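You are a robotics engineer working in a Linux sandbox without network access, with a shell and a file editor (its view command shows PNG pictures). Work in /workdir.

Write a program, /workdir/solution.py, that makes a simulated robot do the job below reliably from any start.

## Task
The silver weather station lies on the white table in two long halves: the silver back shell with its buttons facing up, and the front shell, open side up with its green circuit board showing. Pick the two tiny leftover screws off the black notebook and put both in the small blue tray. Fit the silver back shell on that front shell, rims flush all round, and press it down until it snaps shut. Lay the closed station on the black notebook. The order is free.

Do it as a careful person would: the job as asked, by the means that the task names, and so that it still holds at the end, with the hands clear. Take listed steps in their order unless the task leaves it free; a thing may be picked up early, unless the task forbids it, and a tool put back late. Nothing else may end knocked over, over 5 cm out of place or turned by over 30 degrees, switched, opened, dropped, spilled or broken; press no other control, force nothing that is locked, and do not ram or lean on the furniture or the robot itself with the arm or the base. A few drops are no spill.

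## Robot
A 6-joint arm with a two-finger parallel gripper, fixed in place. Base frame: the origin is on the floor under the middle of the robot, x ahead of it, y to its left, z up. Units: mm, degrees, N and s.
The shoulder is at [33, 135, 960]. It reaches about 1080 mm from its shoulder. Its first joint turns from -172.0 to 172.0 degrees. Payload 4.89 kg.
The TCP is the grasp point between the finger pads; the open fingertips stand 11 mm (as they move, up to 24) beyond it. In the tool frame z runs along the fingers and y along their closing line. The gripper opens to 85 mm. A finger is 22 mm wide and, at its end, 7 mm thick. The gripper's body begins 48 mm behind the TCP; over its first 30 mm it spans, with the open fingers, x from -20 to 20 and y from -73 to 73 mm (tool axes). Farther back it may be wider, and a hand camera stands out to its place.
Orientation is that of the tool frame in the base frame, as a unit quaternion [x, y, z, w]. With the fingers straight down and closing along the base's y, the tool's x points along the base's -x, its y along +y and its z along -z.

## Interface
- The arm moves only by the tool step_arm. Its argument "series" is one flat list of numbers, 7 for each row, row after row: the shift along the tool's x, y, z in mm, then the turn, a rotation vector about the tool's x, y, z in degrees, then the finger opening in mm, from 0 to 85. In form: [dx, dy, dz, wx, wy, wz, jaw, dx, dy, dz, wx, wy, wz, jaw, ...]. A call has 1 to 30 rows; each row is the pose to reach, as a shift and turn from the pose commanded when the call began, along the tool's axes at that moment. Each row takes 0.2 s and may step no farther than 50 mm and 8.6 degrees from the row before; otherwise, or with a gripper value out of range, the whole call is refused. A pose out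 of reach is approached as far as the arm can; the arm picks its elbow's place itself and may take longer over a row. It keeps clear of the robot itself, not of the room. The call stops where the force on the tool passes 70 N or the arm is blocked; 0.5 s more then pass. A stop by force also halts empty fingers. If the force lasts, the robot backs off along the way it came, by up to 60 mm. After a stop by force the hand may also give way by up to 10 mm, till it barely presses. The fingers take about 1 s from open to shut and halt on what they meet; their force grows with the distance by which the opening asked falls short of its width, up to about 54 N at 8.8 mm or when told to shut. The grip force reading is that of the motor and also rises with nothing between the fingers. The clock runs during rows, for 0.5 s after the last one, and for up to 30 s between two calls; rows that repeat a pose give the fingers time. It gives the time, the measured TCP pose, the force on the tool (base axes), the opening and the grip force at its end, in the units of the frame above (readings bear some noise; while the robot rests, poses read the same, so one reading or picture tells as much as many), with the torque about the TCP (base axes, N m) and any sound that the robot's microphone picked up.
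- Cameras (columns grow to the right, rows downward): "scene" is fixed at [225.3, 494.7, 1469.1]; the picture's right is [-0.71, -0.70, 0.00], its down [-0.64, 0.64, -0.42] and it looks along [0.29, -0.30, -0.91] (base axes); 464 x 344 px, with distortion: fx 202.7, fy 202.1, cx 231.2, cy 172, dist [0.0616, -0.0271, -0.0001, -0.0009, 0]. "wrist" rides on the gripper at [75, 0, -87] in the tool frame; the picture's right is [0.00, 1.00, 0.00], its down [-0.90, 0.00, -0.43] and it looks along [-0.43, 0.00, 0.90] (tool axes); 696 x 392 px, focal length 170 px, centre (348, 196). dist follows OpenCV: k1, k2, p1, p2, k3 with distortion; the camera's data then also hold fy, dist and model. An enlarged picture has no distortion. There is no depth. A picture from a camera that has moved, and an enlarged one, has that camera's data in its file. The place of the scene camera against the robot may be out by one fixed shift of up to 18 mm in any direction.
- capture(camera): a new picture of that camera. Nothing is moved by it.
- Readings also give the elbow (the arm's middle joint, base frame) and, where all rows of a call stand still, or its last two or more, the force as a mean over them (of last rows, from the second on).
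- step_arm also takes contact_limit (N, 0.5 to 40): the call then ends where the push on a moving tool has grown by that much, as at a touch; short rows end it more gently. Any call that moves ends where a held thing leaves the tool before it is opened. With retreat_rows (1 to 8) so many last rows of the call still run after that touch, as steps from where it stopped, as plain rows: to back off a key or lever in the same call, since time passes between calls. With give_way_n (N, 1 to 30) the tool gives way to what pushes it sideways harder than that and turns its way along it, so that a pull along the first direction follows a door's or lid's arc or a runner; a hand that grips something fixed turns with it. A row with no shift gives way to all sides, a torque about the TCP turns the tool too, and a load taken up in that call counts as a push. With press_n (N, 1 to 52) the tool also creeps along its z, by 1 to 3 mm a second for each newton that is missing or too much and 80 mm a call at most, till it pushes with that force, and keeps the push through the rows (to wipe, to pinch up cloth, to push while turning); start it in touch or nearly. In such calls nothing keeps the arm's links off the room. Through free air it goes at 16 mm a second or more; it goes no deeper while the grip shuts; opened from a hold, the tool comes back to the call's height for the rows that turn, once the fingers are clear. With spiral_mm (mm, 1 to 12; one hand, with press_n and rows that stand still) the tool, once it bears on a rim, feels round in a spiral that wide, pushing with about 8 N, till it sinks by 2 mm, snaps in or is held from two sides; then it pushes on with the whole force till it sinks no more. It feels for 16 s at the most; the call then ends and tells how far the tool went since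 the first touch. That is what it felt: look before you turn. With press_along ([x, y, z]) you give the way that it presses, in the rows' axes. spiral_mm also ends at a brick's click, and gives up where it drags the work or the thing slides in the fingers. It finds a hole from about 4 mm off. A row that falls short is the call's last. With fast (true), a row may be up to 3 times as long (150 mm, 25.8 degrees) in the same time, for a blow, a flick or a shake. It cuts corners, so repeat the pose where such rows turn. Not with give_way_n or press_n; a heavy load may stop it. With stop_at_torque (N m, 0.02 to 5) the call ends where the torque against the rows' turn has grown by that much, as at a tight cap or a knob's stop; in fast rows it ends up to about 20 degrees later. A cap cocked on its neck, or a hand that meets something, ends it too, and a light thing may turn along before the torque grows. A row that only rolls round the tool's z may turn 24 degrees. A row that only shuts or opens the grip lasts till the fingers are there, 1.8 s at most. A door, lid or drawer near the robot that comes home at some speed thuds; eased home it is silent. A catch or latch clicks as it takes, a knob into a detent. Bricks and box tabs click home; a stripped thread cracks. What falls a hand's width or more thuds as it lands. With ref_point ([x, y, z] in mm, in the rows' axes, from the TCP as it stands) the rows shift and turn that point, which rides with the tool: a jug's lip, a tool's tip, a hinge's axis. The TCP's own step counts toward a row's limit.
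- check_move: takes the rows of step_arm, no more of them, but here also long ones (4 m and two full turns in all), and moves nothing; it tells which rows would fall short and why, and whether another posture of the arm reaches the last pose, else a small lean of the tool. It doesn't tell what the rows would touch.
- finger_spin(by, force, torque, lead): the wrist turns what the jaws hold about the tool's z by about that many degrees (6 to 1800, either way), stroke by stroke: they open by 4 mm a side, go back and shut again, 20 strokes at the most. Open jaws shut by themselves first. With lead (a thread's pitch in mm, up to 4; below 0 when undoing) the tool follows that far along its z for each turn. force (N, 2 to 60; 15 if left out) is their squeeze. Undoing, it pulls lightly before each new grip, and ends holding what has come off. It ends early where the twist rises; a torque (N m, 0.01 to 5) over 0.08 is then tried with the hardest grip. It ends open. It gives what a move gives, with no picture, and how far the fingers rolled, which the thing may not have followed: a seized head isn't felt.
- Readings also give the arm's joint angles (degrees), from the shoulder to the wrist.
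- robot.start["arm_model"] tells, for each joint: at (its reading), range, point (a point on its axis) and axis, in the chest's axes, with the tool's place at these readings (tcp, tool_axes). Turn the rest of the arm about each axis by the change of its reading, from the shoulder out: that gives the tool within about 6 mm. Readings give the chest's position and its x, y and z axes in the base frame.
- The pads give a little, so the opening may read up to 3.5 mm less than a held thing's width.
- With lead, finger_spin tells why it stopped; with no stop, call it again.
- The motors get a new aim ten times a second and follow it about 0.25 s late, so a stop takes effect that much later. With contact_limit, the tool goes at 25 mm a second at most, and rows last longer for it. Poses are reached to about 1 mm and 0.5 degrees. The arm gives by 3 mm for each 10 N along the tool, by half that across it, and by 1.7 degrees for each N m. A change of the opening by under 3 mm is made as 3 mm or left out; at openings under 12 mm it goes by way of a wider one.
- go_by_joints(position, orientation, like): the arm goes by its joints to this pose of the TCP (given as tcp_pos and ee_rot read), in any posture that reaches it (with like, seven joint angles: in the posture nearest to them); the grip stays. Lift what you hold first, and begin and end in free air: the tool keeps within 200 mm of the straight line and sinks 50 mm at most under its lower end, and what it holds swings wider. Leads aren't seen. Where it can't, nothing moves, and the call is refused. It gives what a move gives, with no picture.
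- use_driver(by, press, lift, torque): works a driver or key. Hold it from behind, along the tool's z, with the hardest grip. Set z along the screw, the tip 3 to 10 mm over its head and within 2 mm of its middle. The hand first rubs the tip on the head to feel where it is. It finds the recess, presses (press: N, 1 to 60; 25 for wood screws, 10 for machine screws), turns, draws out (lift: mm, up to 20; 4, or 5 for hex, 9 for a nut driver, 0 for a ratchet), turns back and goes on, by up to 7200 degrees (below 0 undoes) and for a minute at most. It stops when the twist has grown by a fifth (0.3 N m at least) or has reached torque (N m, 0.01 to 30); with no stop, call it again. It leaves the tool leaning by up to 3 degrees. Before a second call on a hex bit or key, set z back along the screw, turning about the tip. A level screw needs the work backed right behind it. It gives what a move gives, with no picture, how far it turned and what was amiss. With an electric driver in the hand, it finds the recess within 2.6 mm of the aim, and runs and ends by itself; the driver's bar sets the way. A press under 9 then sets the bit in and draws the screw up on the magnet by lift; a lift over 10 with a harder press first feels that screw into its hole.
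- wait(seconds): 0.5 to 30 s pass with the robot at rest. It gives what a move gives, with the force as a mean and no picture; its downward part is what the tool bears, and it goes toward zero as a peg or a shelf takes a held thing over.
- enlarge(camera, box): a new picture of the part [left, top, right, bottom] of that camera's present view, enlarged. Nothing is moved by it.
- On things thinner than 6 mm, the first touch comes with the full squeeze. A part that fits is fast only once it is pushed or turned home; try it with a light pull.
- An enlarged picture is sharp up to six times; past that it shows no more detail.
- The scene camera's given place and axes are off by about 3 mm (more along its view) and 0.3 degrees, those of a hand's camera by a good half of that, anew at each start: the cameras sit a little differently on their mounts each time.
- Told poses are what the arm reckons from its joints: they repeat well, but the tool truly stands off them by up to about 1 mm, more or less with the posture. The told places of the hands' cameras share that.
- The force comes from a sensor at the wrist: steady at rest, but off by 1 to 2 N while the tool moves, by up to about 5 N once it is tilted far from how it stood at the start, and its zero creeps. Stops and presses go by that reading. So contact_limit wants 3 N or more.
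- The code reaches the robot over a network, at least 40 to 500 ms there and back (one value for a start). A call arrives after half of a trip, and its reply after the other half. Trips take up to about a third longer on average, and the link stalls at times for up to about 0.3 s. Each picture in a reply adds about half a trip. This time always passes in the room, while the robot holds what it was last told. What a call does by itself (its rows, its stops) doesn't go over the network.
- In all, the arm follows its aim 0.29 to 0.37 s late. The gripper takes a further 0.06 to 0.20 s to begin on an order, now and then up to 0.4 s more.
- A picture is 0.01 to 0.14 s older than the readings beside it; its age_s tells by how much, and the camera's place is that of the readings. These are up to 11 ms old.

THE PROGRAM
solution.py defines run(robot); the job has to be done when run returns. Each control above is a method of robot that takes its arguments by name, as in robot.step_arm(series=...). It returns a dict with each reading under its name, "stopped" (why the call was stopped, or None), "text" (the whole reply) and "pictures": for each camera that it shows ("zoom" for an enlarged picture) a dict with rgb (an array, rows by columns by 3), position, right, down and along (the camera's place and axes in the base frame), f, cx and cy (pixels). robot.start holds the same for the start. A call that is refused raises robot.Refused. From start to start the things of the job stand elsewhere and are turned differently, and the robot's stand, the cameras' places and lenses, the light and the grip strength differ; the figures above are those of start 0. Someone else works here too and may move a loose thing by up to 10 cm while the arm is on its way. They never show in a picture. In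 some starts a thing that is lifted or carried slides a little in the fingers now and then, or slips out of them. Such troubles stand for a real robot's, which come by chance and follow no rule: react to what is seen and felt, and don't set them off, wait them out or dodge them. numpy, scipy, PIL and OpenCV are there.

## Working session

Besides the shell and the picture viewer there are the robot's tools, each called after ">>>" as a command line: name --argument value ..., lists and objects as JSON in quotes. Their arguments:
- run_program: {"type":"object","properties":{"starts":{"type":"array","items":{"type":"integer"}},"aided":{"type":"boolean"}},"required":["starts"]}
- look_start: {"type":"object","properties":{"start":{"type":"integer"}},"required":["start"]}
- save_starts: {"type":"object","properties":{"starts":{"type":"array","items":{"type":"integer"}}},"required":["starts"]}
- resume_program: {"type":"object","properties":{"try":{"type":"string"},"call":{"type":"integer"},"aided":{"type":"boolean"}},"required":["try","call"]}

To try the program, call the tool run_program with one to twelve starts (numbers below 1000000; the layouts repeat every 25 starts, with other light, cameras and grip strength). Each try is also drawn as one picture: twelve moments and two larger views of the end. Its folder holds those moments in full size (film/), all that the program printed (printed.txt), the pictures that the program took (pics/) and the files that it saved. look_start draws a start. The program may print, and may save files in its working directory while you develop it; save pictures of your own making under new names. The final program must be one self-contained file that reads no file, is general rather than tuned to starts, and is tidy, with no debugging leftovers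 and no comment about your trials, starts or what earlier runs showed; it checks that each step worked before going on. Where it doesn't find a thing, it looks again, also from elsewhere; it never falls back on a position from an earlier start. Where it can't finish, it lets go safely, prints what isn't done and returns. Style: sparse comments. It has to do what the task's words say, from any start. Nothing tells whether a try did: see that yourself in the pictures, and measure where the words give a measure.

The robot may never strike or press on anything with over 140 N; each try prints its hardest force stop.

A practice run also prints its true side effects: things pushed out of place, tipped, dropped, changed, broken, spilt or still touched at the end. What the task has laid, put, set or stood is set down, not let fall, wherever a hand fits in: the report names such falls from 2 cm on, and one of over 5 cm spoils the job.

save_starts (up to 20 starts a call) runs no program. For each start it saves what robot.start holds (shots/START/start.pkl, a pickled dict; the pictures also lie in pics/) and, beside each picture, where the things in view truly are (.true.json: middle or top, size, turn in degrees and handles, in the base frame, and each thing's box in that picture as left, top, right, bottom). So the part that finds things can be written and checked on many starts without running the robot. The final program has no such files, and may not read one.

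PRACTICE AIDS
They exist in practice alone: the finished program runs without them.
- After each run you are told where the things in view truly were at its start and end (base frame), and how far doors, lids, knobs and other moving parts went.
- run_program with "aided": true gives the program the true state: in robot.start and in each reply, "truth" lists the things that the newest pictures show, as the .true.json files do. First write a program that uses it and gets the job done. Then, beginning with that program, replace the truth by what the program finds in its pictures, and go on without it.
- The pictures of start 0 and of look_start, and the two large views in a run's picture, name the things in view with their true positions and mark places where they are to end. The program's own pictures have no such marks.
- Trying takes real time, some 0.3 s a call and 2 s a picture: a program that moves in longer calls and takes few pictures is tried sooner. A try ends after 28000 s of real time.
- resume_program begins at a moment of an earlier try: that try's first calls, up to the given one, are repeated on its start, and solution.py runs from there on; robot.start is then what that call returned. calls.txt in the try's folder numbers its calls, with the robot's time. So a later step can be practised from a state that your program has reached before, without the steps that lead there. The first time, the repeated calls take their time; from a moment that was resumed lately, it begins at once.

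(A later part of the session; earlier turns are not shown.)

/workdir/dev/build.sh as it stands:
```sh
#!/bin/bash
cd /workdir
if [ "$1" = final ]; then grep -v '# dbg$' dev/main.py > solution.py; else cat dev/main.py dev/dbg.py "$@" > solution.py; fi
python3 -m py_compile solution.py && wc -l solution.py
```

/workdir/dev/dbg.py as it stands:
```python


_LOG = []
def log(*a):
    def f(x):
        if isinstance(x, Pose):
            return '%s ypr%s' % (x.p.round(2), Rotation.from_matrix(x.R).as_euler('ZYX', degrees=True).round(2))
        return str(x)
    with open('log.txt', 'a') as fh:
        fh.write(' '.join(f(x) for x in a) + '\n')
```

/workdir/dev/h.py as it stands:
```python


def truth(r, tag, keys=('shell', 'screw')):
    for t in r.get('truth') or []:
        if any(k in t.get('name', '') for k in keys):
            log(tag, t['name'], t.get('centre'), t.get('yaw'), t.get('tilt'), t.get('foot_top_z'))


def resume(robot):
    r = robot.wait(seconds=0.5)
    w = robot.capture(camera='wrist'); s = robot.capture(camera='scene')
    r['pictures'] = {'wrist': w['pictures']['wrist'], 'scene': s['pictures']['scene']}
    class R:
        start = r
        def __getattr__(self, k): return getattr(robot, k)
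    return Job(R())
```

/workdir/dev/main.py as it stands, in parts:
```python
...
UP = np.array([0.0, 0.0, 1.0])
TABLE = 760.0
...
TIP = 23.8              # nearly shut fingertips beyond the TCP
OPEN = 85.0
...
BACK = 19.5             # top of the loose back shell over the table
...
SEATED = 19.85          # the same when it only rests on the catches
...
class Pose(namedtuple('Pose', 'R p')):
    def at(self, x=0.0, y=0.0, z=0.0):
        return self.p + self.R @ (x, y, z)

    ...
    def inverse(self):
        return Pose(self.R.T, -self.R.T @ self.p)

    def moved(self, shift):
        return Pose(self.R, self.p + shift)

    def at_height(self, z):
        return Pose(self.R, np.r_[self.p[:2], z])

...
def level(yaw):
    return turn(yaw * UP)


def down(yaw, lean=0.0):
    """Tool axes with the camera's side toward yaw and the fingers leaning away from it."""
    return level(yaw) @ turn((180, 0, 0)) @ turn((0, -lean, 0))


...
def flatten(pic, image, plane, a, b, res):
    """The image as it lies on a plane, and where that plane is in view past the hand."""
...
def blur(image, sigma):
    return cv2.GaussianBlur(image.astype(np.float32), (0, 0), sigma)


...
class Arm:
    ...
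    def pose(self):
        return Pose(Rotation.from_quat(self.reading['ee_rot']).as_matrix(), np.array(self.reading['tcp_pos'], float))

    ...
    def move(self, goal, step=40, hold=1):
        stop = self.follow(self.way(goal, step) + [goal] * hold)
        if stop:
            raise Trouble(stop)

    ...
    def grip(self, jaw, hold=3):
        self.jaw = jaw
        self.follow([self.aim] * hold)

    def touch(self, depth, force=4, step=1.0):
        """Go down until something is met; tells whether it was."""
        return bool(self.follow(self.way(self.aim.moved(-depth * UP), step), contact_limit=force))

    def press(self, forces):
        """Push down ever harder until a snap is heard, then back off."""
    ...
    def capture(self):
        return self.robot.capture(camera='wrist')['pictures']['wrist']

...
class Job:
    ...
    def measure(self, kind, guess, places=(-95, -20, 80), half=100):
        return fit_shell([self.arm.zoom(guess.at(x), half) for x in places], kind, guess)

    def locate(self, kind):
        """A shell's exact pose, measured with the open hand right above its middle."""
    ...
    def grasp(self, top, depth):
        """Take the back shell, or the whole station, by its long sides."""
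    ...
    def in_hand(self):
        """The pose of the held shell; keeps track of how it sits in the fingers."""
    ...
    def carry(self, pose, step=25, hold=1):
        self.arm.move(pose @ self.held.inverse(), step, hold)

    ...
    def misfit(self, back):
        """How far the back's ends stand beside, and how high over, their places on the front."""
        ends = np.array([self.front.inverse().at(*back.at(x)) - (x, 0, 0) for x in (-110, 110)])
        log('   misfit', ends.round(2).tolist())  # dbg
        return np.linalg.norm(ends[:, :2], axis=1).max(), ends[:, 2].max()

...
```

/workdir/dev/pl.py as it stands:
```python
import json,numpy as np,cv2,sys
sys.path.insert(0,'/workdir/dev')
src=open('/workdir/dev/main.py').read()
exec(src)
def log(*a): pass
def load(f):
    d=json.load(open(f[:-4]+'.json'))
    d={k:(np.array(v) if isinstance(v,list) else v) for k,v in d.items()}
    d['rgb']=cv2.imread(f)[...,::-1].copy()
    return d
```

View /workdir/pics/a.png

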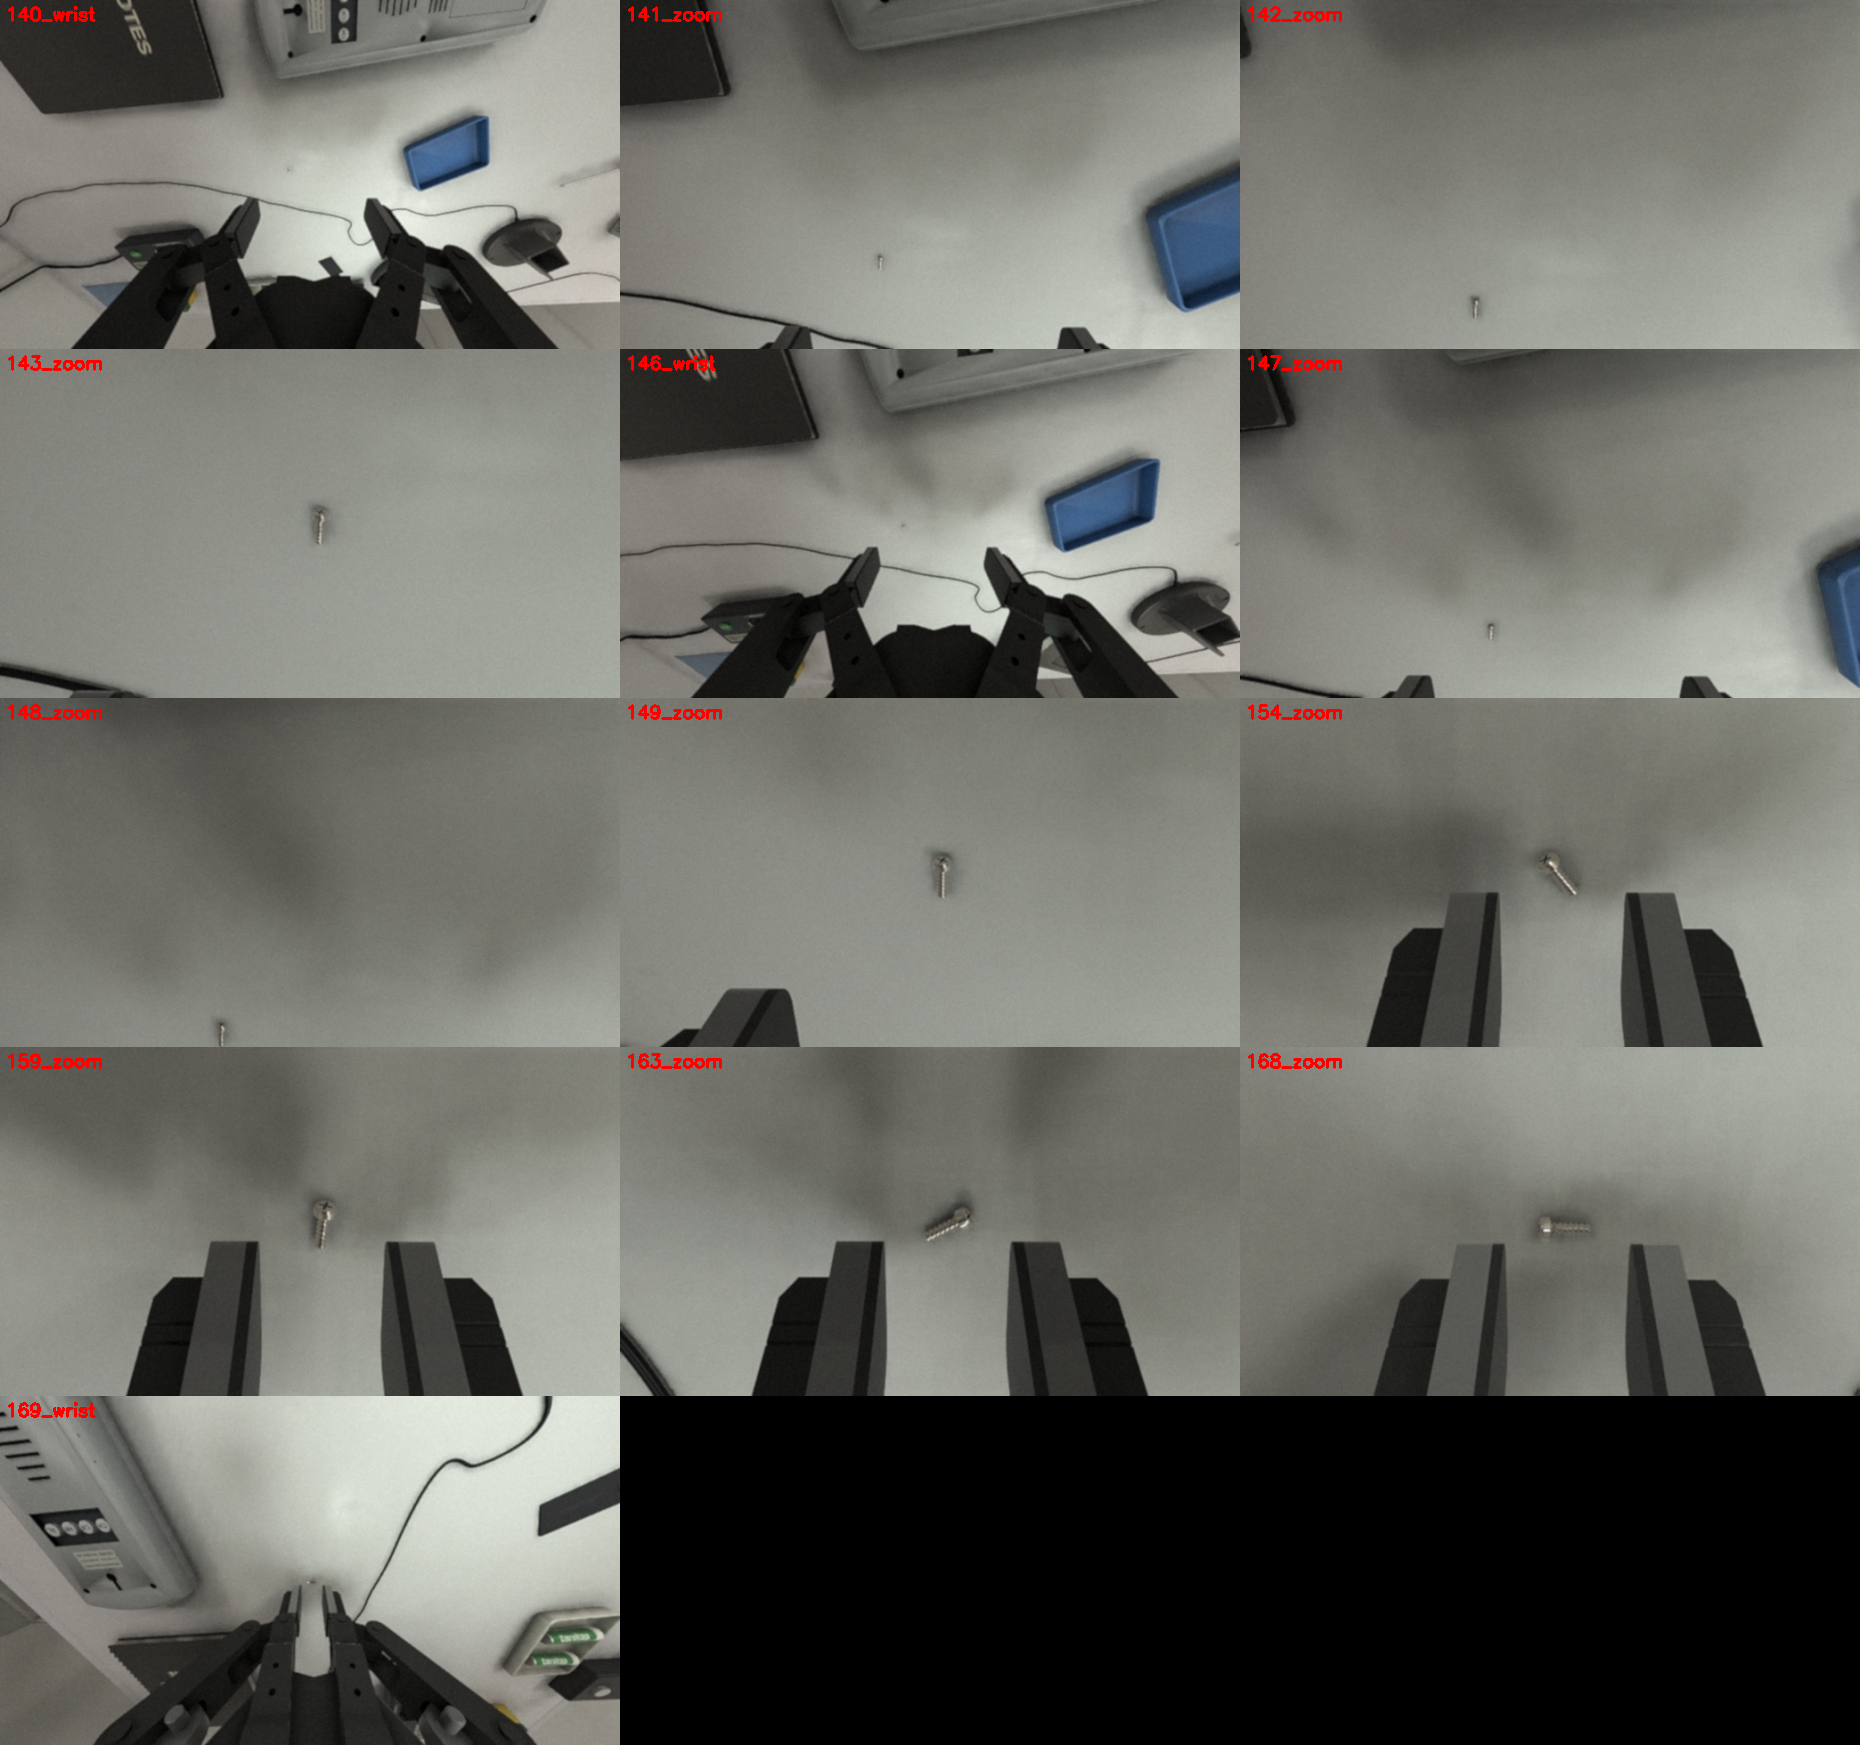

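```bash
cd /workdir && cat > dev/v14.py <<'EOF'
exec(open('/workdir/dev/pl.py').read())
cases=[('020_start3',n,[721,558,761.5]) for n in (141,142,147,149,154,159,163,168)]
cases+=[('018_start0',125,[702,283,774.5]),('018_start0',129,[702,283,774.5]),('018_start0',136,[700.5,285,774.5]),
('018_start0',164,[738,664,765]),('018_start0',164,[715,649,765]),('018_start3',118,[757,313.6,774.5]),('018_start3',122,[757,313.6,774.5]),('018_start3',152,[665,321,774.5])]
rows=[]
for d,n,c in cases:
    p=load(f'runs/{d}/pics/{n:03d}_zoom.png')
    red=np.log(p['rgb'][...,0].astype(np.float32)+20)
    flat,seen=flatten(p,red,Pose(np.eye(3),np.array(c,float)),12,12,0.25)
    rgb,_=flatten(p,p['rgb'],Pose(np.eye(3),np.array(c,float)),12,12,0.25)
    flat=blur(flat,1.0)
    g=cv2.morphologyEx(flat,cv2.MORPH_GRADIENT,cv2.getStructuringElement(cv2.MORPH_ELLIPSE,(5,5)))
    k=cv2.getStructuringElement(cv2.MORPH_ELLIPSE,(9,9))
    th=cv2.morphologyEx(flat,cv2.MORPH_CLOSE,k)-cv2.morphologyEx(flat,cv2.MORPH_OPEN,k)
    print(d,n,'grad max %.2f med %.3f  tex max %.2f med %.3f p90 %.3f'%(g.max(),np.median(g),th.max(),np.median(th),np.percentile(th,90)))
    def c3(a): return cv2.applyColorMap(np.clip(a*255/0.6,0,255).astype(np.uint8),cv2.COLORMAP_JET)
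    rows.append(cv2.resize(np.hstack([rgb[...,::-1],c3(g),c3(th)]),None,fx=2,fy=2,interpolation=cv2.INTER_NEAREST))
cv2.imwrite('pics/a.png',np.hstack([np.vstack(rows[:8]),np.vstack(rows[8:])]))
EOF
python3 dev/v14.py
```

```text
020_start3 141 grad max 0.43 med 0.015  tex max 0.28 med 0.008 p90 0.017
020_start3 142 grad max 0.50 med 0.016  tex max 0.28 med 0.010 p90 0.019
020_start3 147 grad max 0.49 med 0.016  tex max 0.35 med 0.009 p90 0.017
020_start3 149 grad max 0.61 med 0.013  tex max 0.35 med 0.009 p90 0.016
020_start3 154 grad max 0.84 med 0.029  tex max 0.59 med 0.006 p90 0.045
020_start3 159 grad max 0.98 med 0.025  tex max 0.43 med 0.006 p90 0.024
020_start3 163 grad max 1.10 med 0.023  tex max 0.45 med 0.008 p90 0.052
020_start3 168 grad max 0.73 med 0.024  tex max 0.54 med 0.006 p90 0.031
018_start0 125 grad max 1.07 med 0.020  tex max 0.70 med 0.012 p90 0.023
018_start0 129 grad max 1.17 med 0.014  tex max 0.75 med 0.005 p90 0.034
018_start0 136 grad max 1.28 med 0.015  tex max 0.76 med 0.005 p90 0.040
018_start0 164 grad max 1.06 med 0.015  tex max 0.68 med 0.008 p90 0.017
018_start0 164 grad max 1.12 med 0.014  tex max 0.68 med 0.008 p90 0.015
018_start3 118 grad max 0.66 med 0.040  tex max 0.41 med 0.028 p90 0.047
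018_start3 122 grad max 1.28 med 0.023  tex max 0.67 med 0.012 p90 0.029
018_start3 152 grad max 1.28 med 0.024  tex max 0.80 med 0.013 p90 0.030
```

View /workdir/pics/a.png

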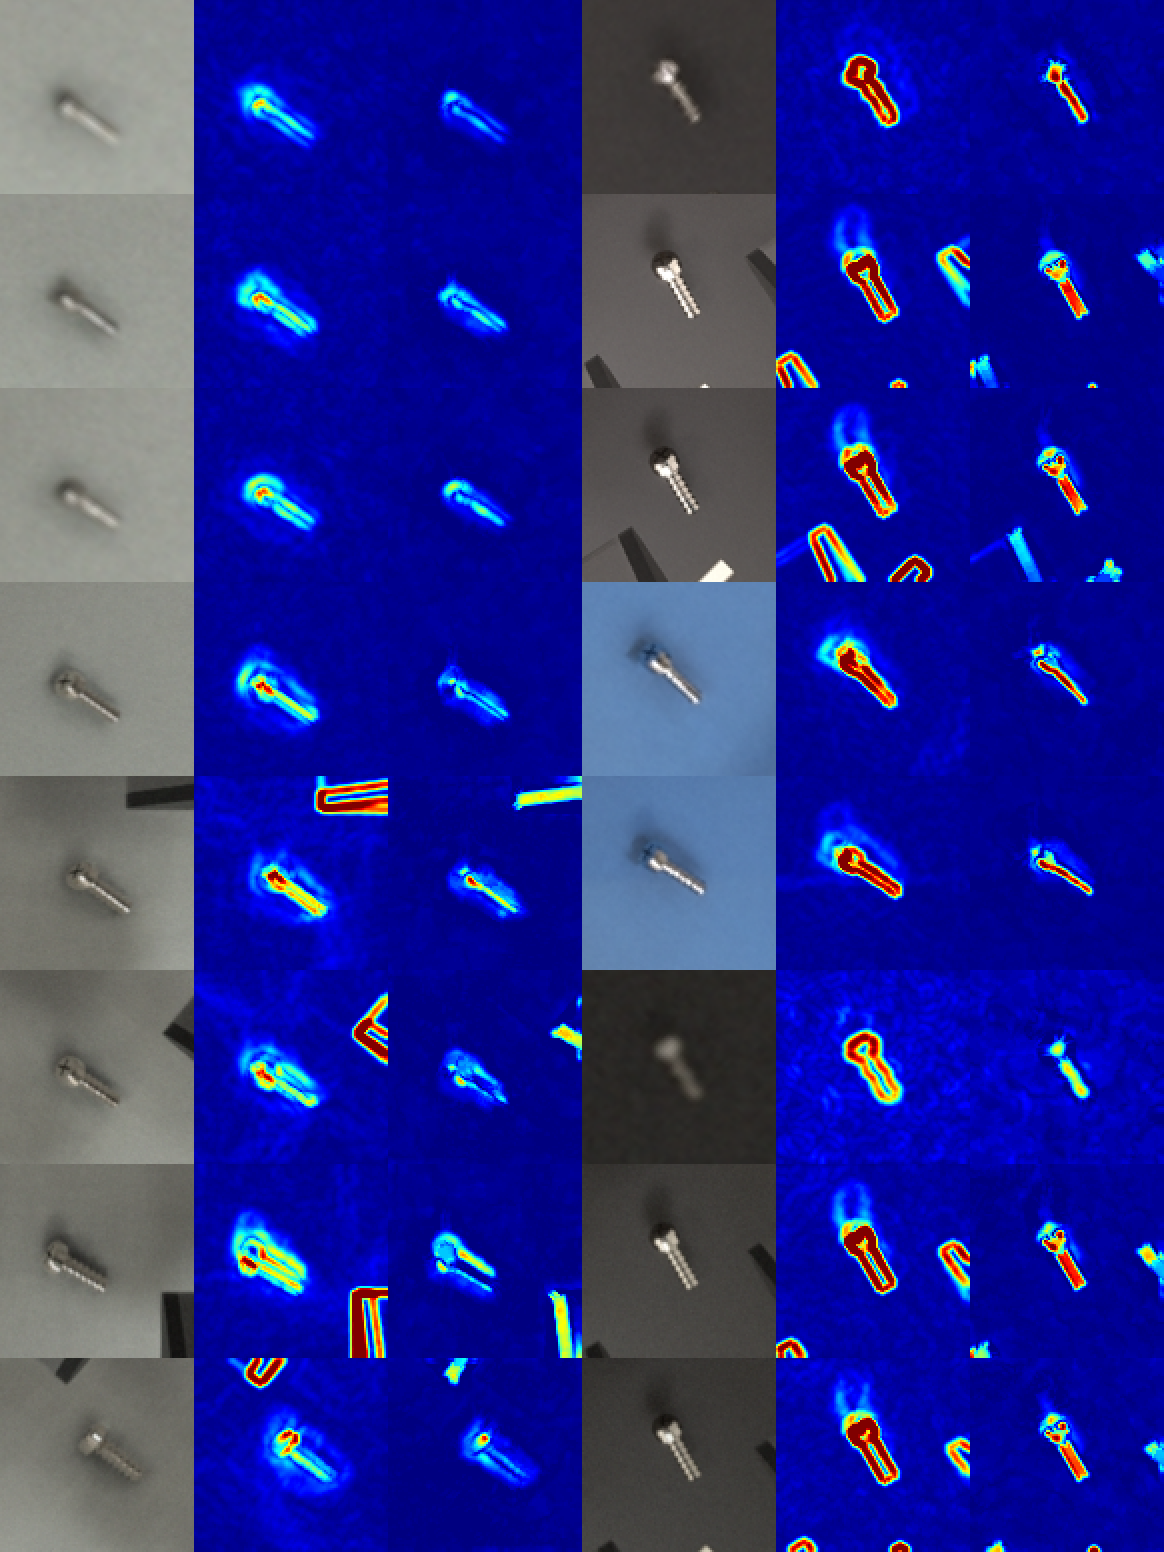

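```bash
cd /workdir && cat > dev/y3.py <<'EOF'


def run(robot):
    job = resume(robot); arm = job.arm
    arm.jaw = 55
    job.front = Pose(level(-44.91), np.array([531.32, 532.19, 773.64]))
    job.held = arm.pose.inverse() @ job.front.moved(26.2 * UP)
    for k, (dx, dy) in enumerate([(0, 1.0), (0, -1.6), (0, 2.4), (1.2, 0), (-1.8, 0), (2.6, 0), (0, -3.2)]):
        high = TABLE + BACK + 30
        arm.move(arm.aim.moved((high - (arm.pose @ job.held).p[2]) * UP), step=8)
        job.in_hand()
        job.carry(job.front.moved(85 * job.front.R[:, 1]).at_height(high), hold=3)
        front = job.measure('front', job.front, (-95, -10))
        job.front = Pose(level(front.yaw), np.r_[front.p[:2], job.front.p[2]])
        goal = Pose(job.front.R, job.front.at(dx, dy))
        job.carry(goal.at_height(high), hold=0)
        job.carry(goal.moved((SEATED + 9) * UP), step=6, hold=2)
        for gap in (6, 3.5):
            back = job.in_hand()
            arm.move(goal.moved((SEATED + gap) * UP) @ back.inverse() @ arm.aim, step=2, hold=2)
        log('CASE', dx, dy)
        job.misfit(job.in_hand())
        arm.touch(8, force=5, step=0.7)
        job.misfit(job.in_hand())
        arm.grip(OPEN)
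        back = job.locate('back'); job.misfit(back)
        truth(robot.capture(camera='wrist'), 'T', ('silver station back', 'silver weather'))
        if k < 6:
            job.grasp(back, 0)
    arm.grip(0)
    arm.move(Pose(down(back.yaw + 180), back.p + (TIP + 6) * UP), step=15)
    arm.touch(10)
    snapped = arm.press((30, 38, 45, 52))
    job.misfit(job.locate('back'))
    truth(robot.capture(camera='wrist'), 'T', ('silver station back', 'silver weather'))
EOF
dev/build.sh dev/h.py dev/y3.py
```

```text
754 solution.py
```

>>> resume_program --try "018_start2" --call 28 --aided true

```text
start 2: the program ran to its end; ended at 304 s after 209 calls; force stops 0; side effects: none; picture: runs/021_start2/film.png
truly, at the start (base frame, mm): screw tray middle [828.0, 404.0, 769.0], turned 48.0 degrees; silver weather station middle [530.0, 530.0, 767.0], turned -45.0 degrees; notebook middle [714.0, 318.0, 766.0], turned 45.0 degrees; silver station back shell middle [318.0, 743.0, 770.0], turned -45.0 degrees; silver station battery cover middle [268.0, 793.0, 779.0], turned -45.0 degrees
truly, at the end (base frame, mm): screw tray middle [828.0, 404.0, 769.0], turned 48.0 degrees; silver weather station middle [534.0, 532.0, 767.0], turned -44.0 degrees; notebook middle [714.0, 318.0, 766.0], turned 45.0 degrees; silver station back shell middle [534.0, 532.0, 782.0], turned -44.0 degrees; silver station unit button middle [570.0, 504.0, 789.0], slid to -0.0 (shut 0.0, open 1.0); silver station hour button middle [562.0, 496.0, 789.0], slid to -0.0 (shut 0.0, open 1.0); silver station channel button middle [578.0, 513.0, 789.0], slid to -0.0 (shut 0.0, open 1.0); silver station alarm button middle [553.0, 487.0, 789.0], slid to -0.0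 (shut 0.0, open 1.0); silver station battery cover middle [483.0, 582.0, 791.0], turned -44.0 degrees; stand cord middle [829.0, 536.0, 765.0]; grey station battery cover middle [838.0, 755.0, 762.0], turned -109.0 degrees; cross-head screwdriver middle [413.0, 901.0, 769.0], turned -25.0 degrees; weather station stand middle [568.0, 956.0, 789.0], turned -89.0 degrees; grey station front shell middle [720.0, 944.0, 784.0], turned -83.0 degrees
truly, parts that move: tester button slides from 0 (shut) to 1 (open) mm: -0 at the start, -0 to -0 on the way, -0 at the end; silver station hour button slides from 0 (shut) to 1 (open) mm: -0 at the start, -0 to -0 on the way, -0 at the end; silver station unit button slides from 0 (shut) to 1 (open) mm: -0 at the start, -0 to -0 on the way, -0 at the end; silver station alarm button slides from 0 (shut) to 1 (open) mm: -0 at the start, -0 to -0 on the way, -0 at the end; silver station channel button slides from 0 (shut) to 1 (open) mm: -0 at the start, -0 to -0 on the way, -0 at the end
```

```bash
cd /workdir && grep -E 'CASE|misfit|^T|fit front|press|snap' runs/021_start2/log.txt | cut -c1-150
```

```text
   fit front 8 8 0.38 [531.27 532.36 773.59] ypr[-44.92  -0.08  -0.1 ]
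CASE 0 1.0
   misfit [[-0.02, 1.39, 23.51], [-0.02, 1.51, 23.56]]
   misfit [[-0.08, 0.85, 20.27], [-0.08, 1.29, 20.25]]
   misfit [[0.15, 0.96, 20.42], [0.15, 1.29, 20.54]]
T silver weather station [531.0, 531.0, 767.0] -45.0 0 [760.0, 774.0]
T silver station back shell [531.0, 531.0, 783.0] -45.0 0 [773.0, 792.0]
   fit front 8 8 0.49 [532.7  533.86 773.94] ypr[-45.07  -0.1   -0.09]
CASE 0 -1.6
   misfit [[-0.02, -2.1, 23.27], [-0.02, -1.62, 23.5]]
   misfit [[0.0, -1.62, 20.41], [0.0, -1.38, 20.55]]
   misfit [[0.16, -1.85, 20.15], [0.16, -1.38, 20.27]]
T silver weather station [531.0, 531.0, 767.0] -45.0 0 [760.0, 774.0]
T silver station back shell [531.0, 531.0, 783.0] -45.0 0 [773.0, 792.0]
   fit front 8 8 0.69 [532.27 533.36 773.65] ypr[-44.59  -0.11  -0.17]
CASE 0 2.4
   misfit [[0.48, 2.56, 23.4], [0.48, 2.49, 23.19]]
   misfit [[0.02, 2.52, 21.0], [0.02, 2.44, 21.1]]
   misfit [[0.09, 2.38, 20.83], [0.09, 2.35, 21.15]]
T silver weather station [531.0, 532.0, 767.0] -45.0 0 [760.0, 774.0]
T silver station back shell [533.0, 533.0, 783.0] -45.0 0 [773.0, 793.0]
   fit front 8 8 0.42 [532.65 533.5  773.65] ypr[-44.61  -0.08  -0.11]
CASE 1.2 0
   misfit [[1.22, -0.52, 23.32], [1.21, 1.06, 23.3]]
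   misfit [[0.87, -0.33, 20.36], [0.86, 1.26, 20.23]]
   misfit [[0.83, -0.22, 20.6], [0.82, 1.42, 20.72]]
T silver weather station [533.0, 531.0, 767.0] -45.0 0 [760.0, 774.0]
T silver station back shell [533.0, 531.0, 783.0] -44.0 0 [773.0, 792.0]
   fit front 8 8 0.48 [534.45 533.92 773.85] ypr[-44.52  -0.06  -0.1 ]
CASE -1.8 0
   misfit [[-2.25, -0.07, 23.53], [-2.25, 0.32, 23.52]]
   misfit [[-2.26, 0.1, 20.34], [-2.26, 0.54, 21.06]]
   misfit [[-2.07, 0.01, 20.23], [-2.08, 0.56, 21.12]]
T silver weather station [534.0, 532.0, 767.0] -45.0 0 [760.0, 774.0]
T silver station back shell [532.0, 534.0, 783.0] -44.0 0 [773.0, 793.0]
   fit front 8 8 0.62 [535.29 534.48 773.93] ypr[-44.57  -0.17  -0.07]
CASE 2.6 0
   misfit [[2.49, -0.01, 23.18], [2.49, 0.55, 23.33]]
   misfit [[2.35, -0.13, 21.0], [2.34, 0.49, 20.27]]
   misfit [[2.29, 0.26, 20.68], [2.29, 0.88, 20.2]]
T silver weather station [534.0, 533.0, 767.0] -45.0 0 [760.0, 774.0]
T silver station back shell [536.0, 531.0, 783.0] -44.0 0 [773.0, 793.0]
   fit front 8 8 0.46 [536.52 535.68 773.84] ypr[-44.36  -0.14  -0.09]
CASE 0 -3.2
   misfit [[-0.04, -2.53, 23.06], [-0.05, -3.4, 24.41]]
   misfit [[0.29, -2.79, 21.1], [0.29, -3.51, 21.09]]
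   misfit [[0.08, -2.81, 20.88], [0.08, -3.6, 20.98]]
T silver weather station [535.0, 534.0, 767.0] -44.0 0 [760.0, 774.0]
T silver station back shell [533.0, 532.0, 783.0] -45.0 0 [773.0, 793.0]
     > 289.1 [534.8, 533.5, 816.5] [-5.1, -4.4, 29.6] 0.0 43.5 {'press_n': 30}   
     > 291.7 [534.8, 533.5, 816.5] [-6.0, -3.9, 37.8] 0.0 43.3 {'press_n': 38}   
     > 294.3 [534.9, 533.7, 816.2] [-7.4, -5.3, 46.0] 0.0 44.6 {'press_n': 45}   
     > 296.9 [535.0, 533.8, 816.1] [-6.7, -7.2, 51.5] 0.0 43.7 {'press_n': 52}   
     > 299.9 [533.8, 533.3, 850.6] [-0.3, -0.1, 0.2] 0.0 43.3 {}  snap 
   misfit [[-0.04, -2.92, 19.32], [-0.04, -2.75, 19.38]]
T silver weather station [534.0, 532.0, 767.0] -44.0 0 [760.0, 774.0]
T silver station back shell [534.0, 532.0, 782.0] -44.0 0 [772.0, 791.0]
```

```bash
cd /workdir && python3 -c "
import cv2
a=cv2.imread('start0/pics/000_scene.png'); b=cv2.imread('runs/018_start3/film/07_157s.png'); print(a.shape,b.shape)
a=cv2.resize(a,None,fx=2,fy=2,interpolation=cv2.INTER_CUBIC)
b=cv2.resize(b,(int(b.shape[1]*a.shape[0]/b.shape[0]),a.shape[0]))
import numpy as np
cv2.imwrite('pics/a.png',np.hstack([a,b]))"; cat dev/lamp2.py | head -30
```

```text
(344, 464, 3) (400, 640, 3)
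import pickle,cv2,numpy as np
A=np.zeros((3,3));b=np.zeros(3)
for s,uv,F in ((2,(223,101),(530,530)),(8,(264,25),(495,495)),(16,(245,163),(530,460))):
    p=pickle.load(open(f'shots/{s}/start.pkl','rb'))['pictures']['scene']
    K=np.array([[p['f'],0,p['cx']],[0,p['fy'],p['cy']],[0,0,1]])
    x,y=cv2.undistortPoints(np.array([[uv]],float),K,p['dist'])[0,0]
    d=p['along']+x*p['right']+y*p['down'];d/=np.linalg.norm(d);o=p['position']-[F[0],F[1],0]
    M=np.eye(3)-np.outer(d,d);A+=M;b+=M@o
print(np.linalg.solve(A,b))
```

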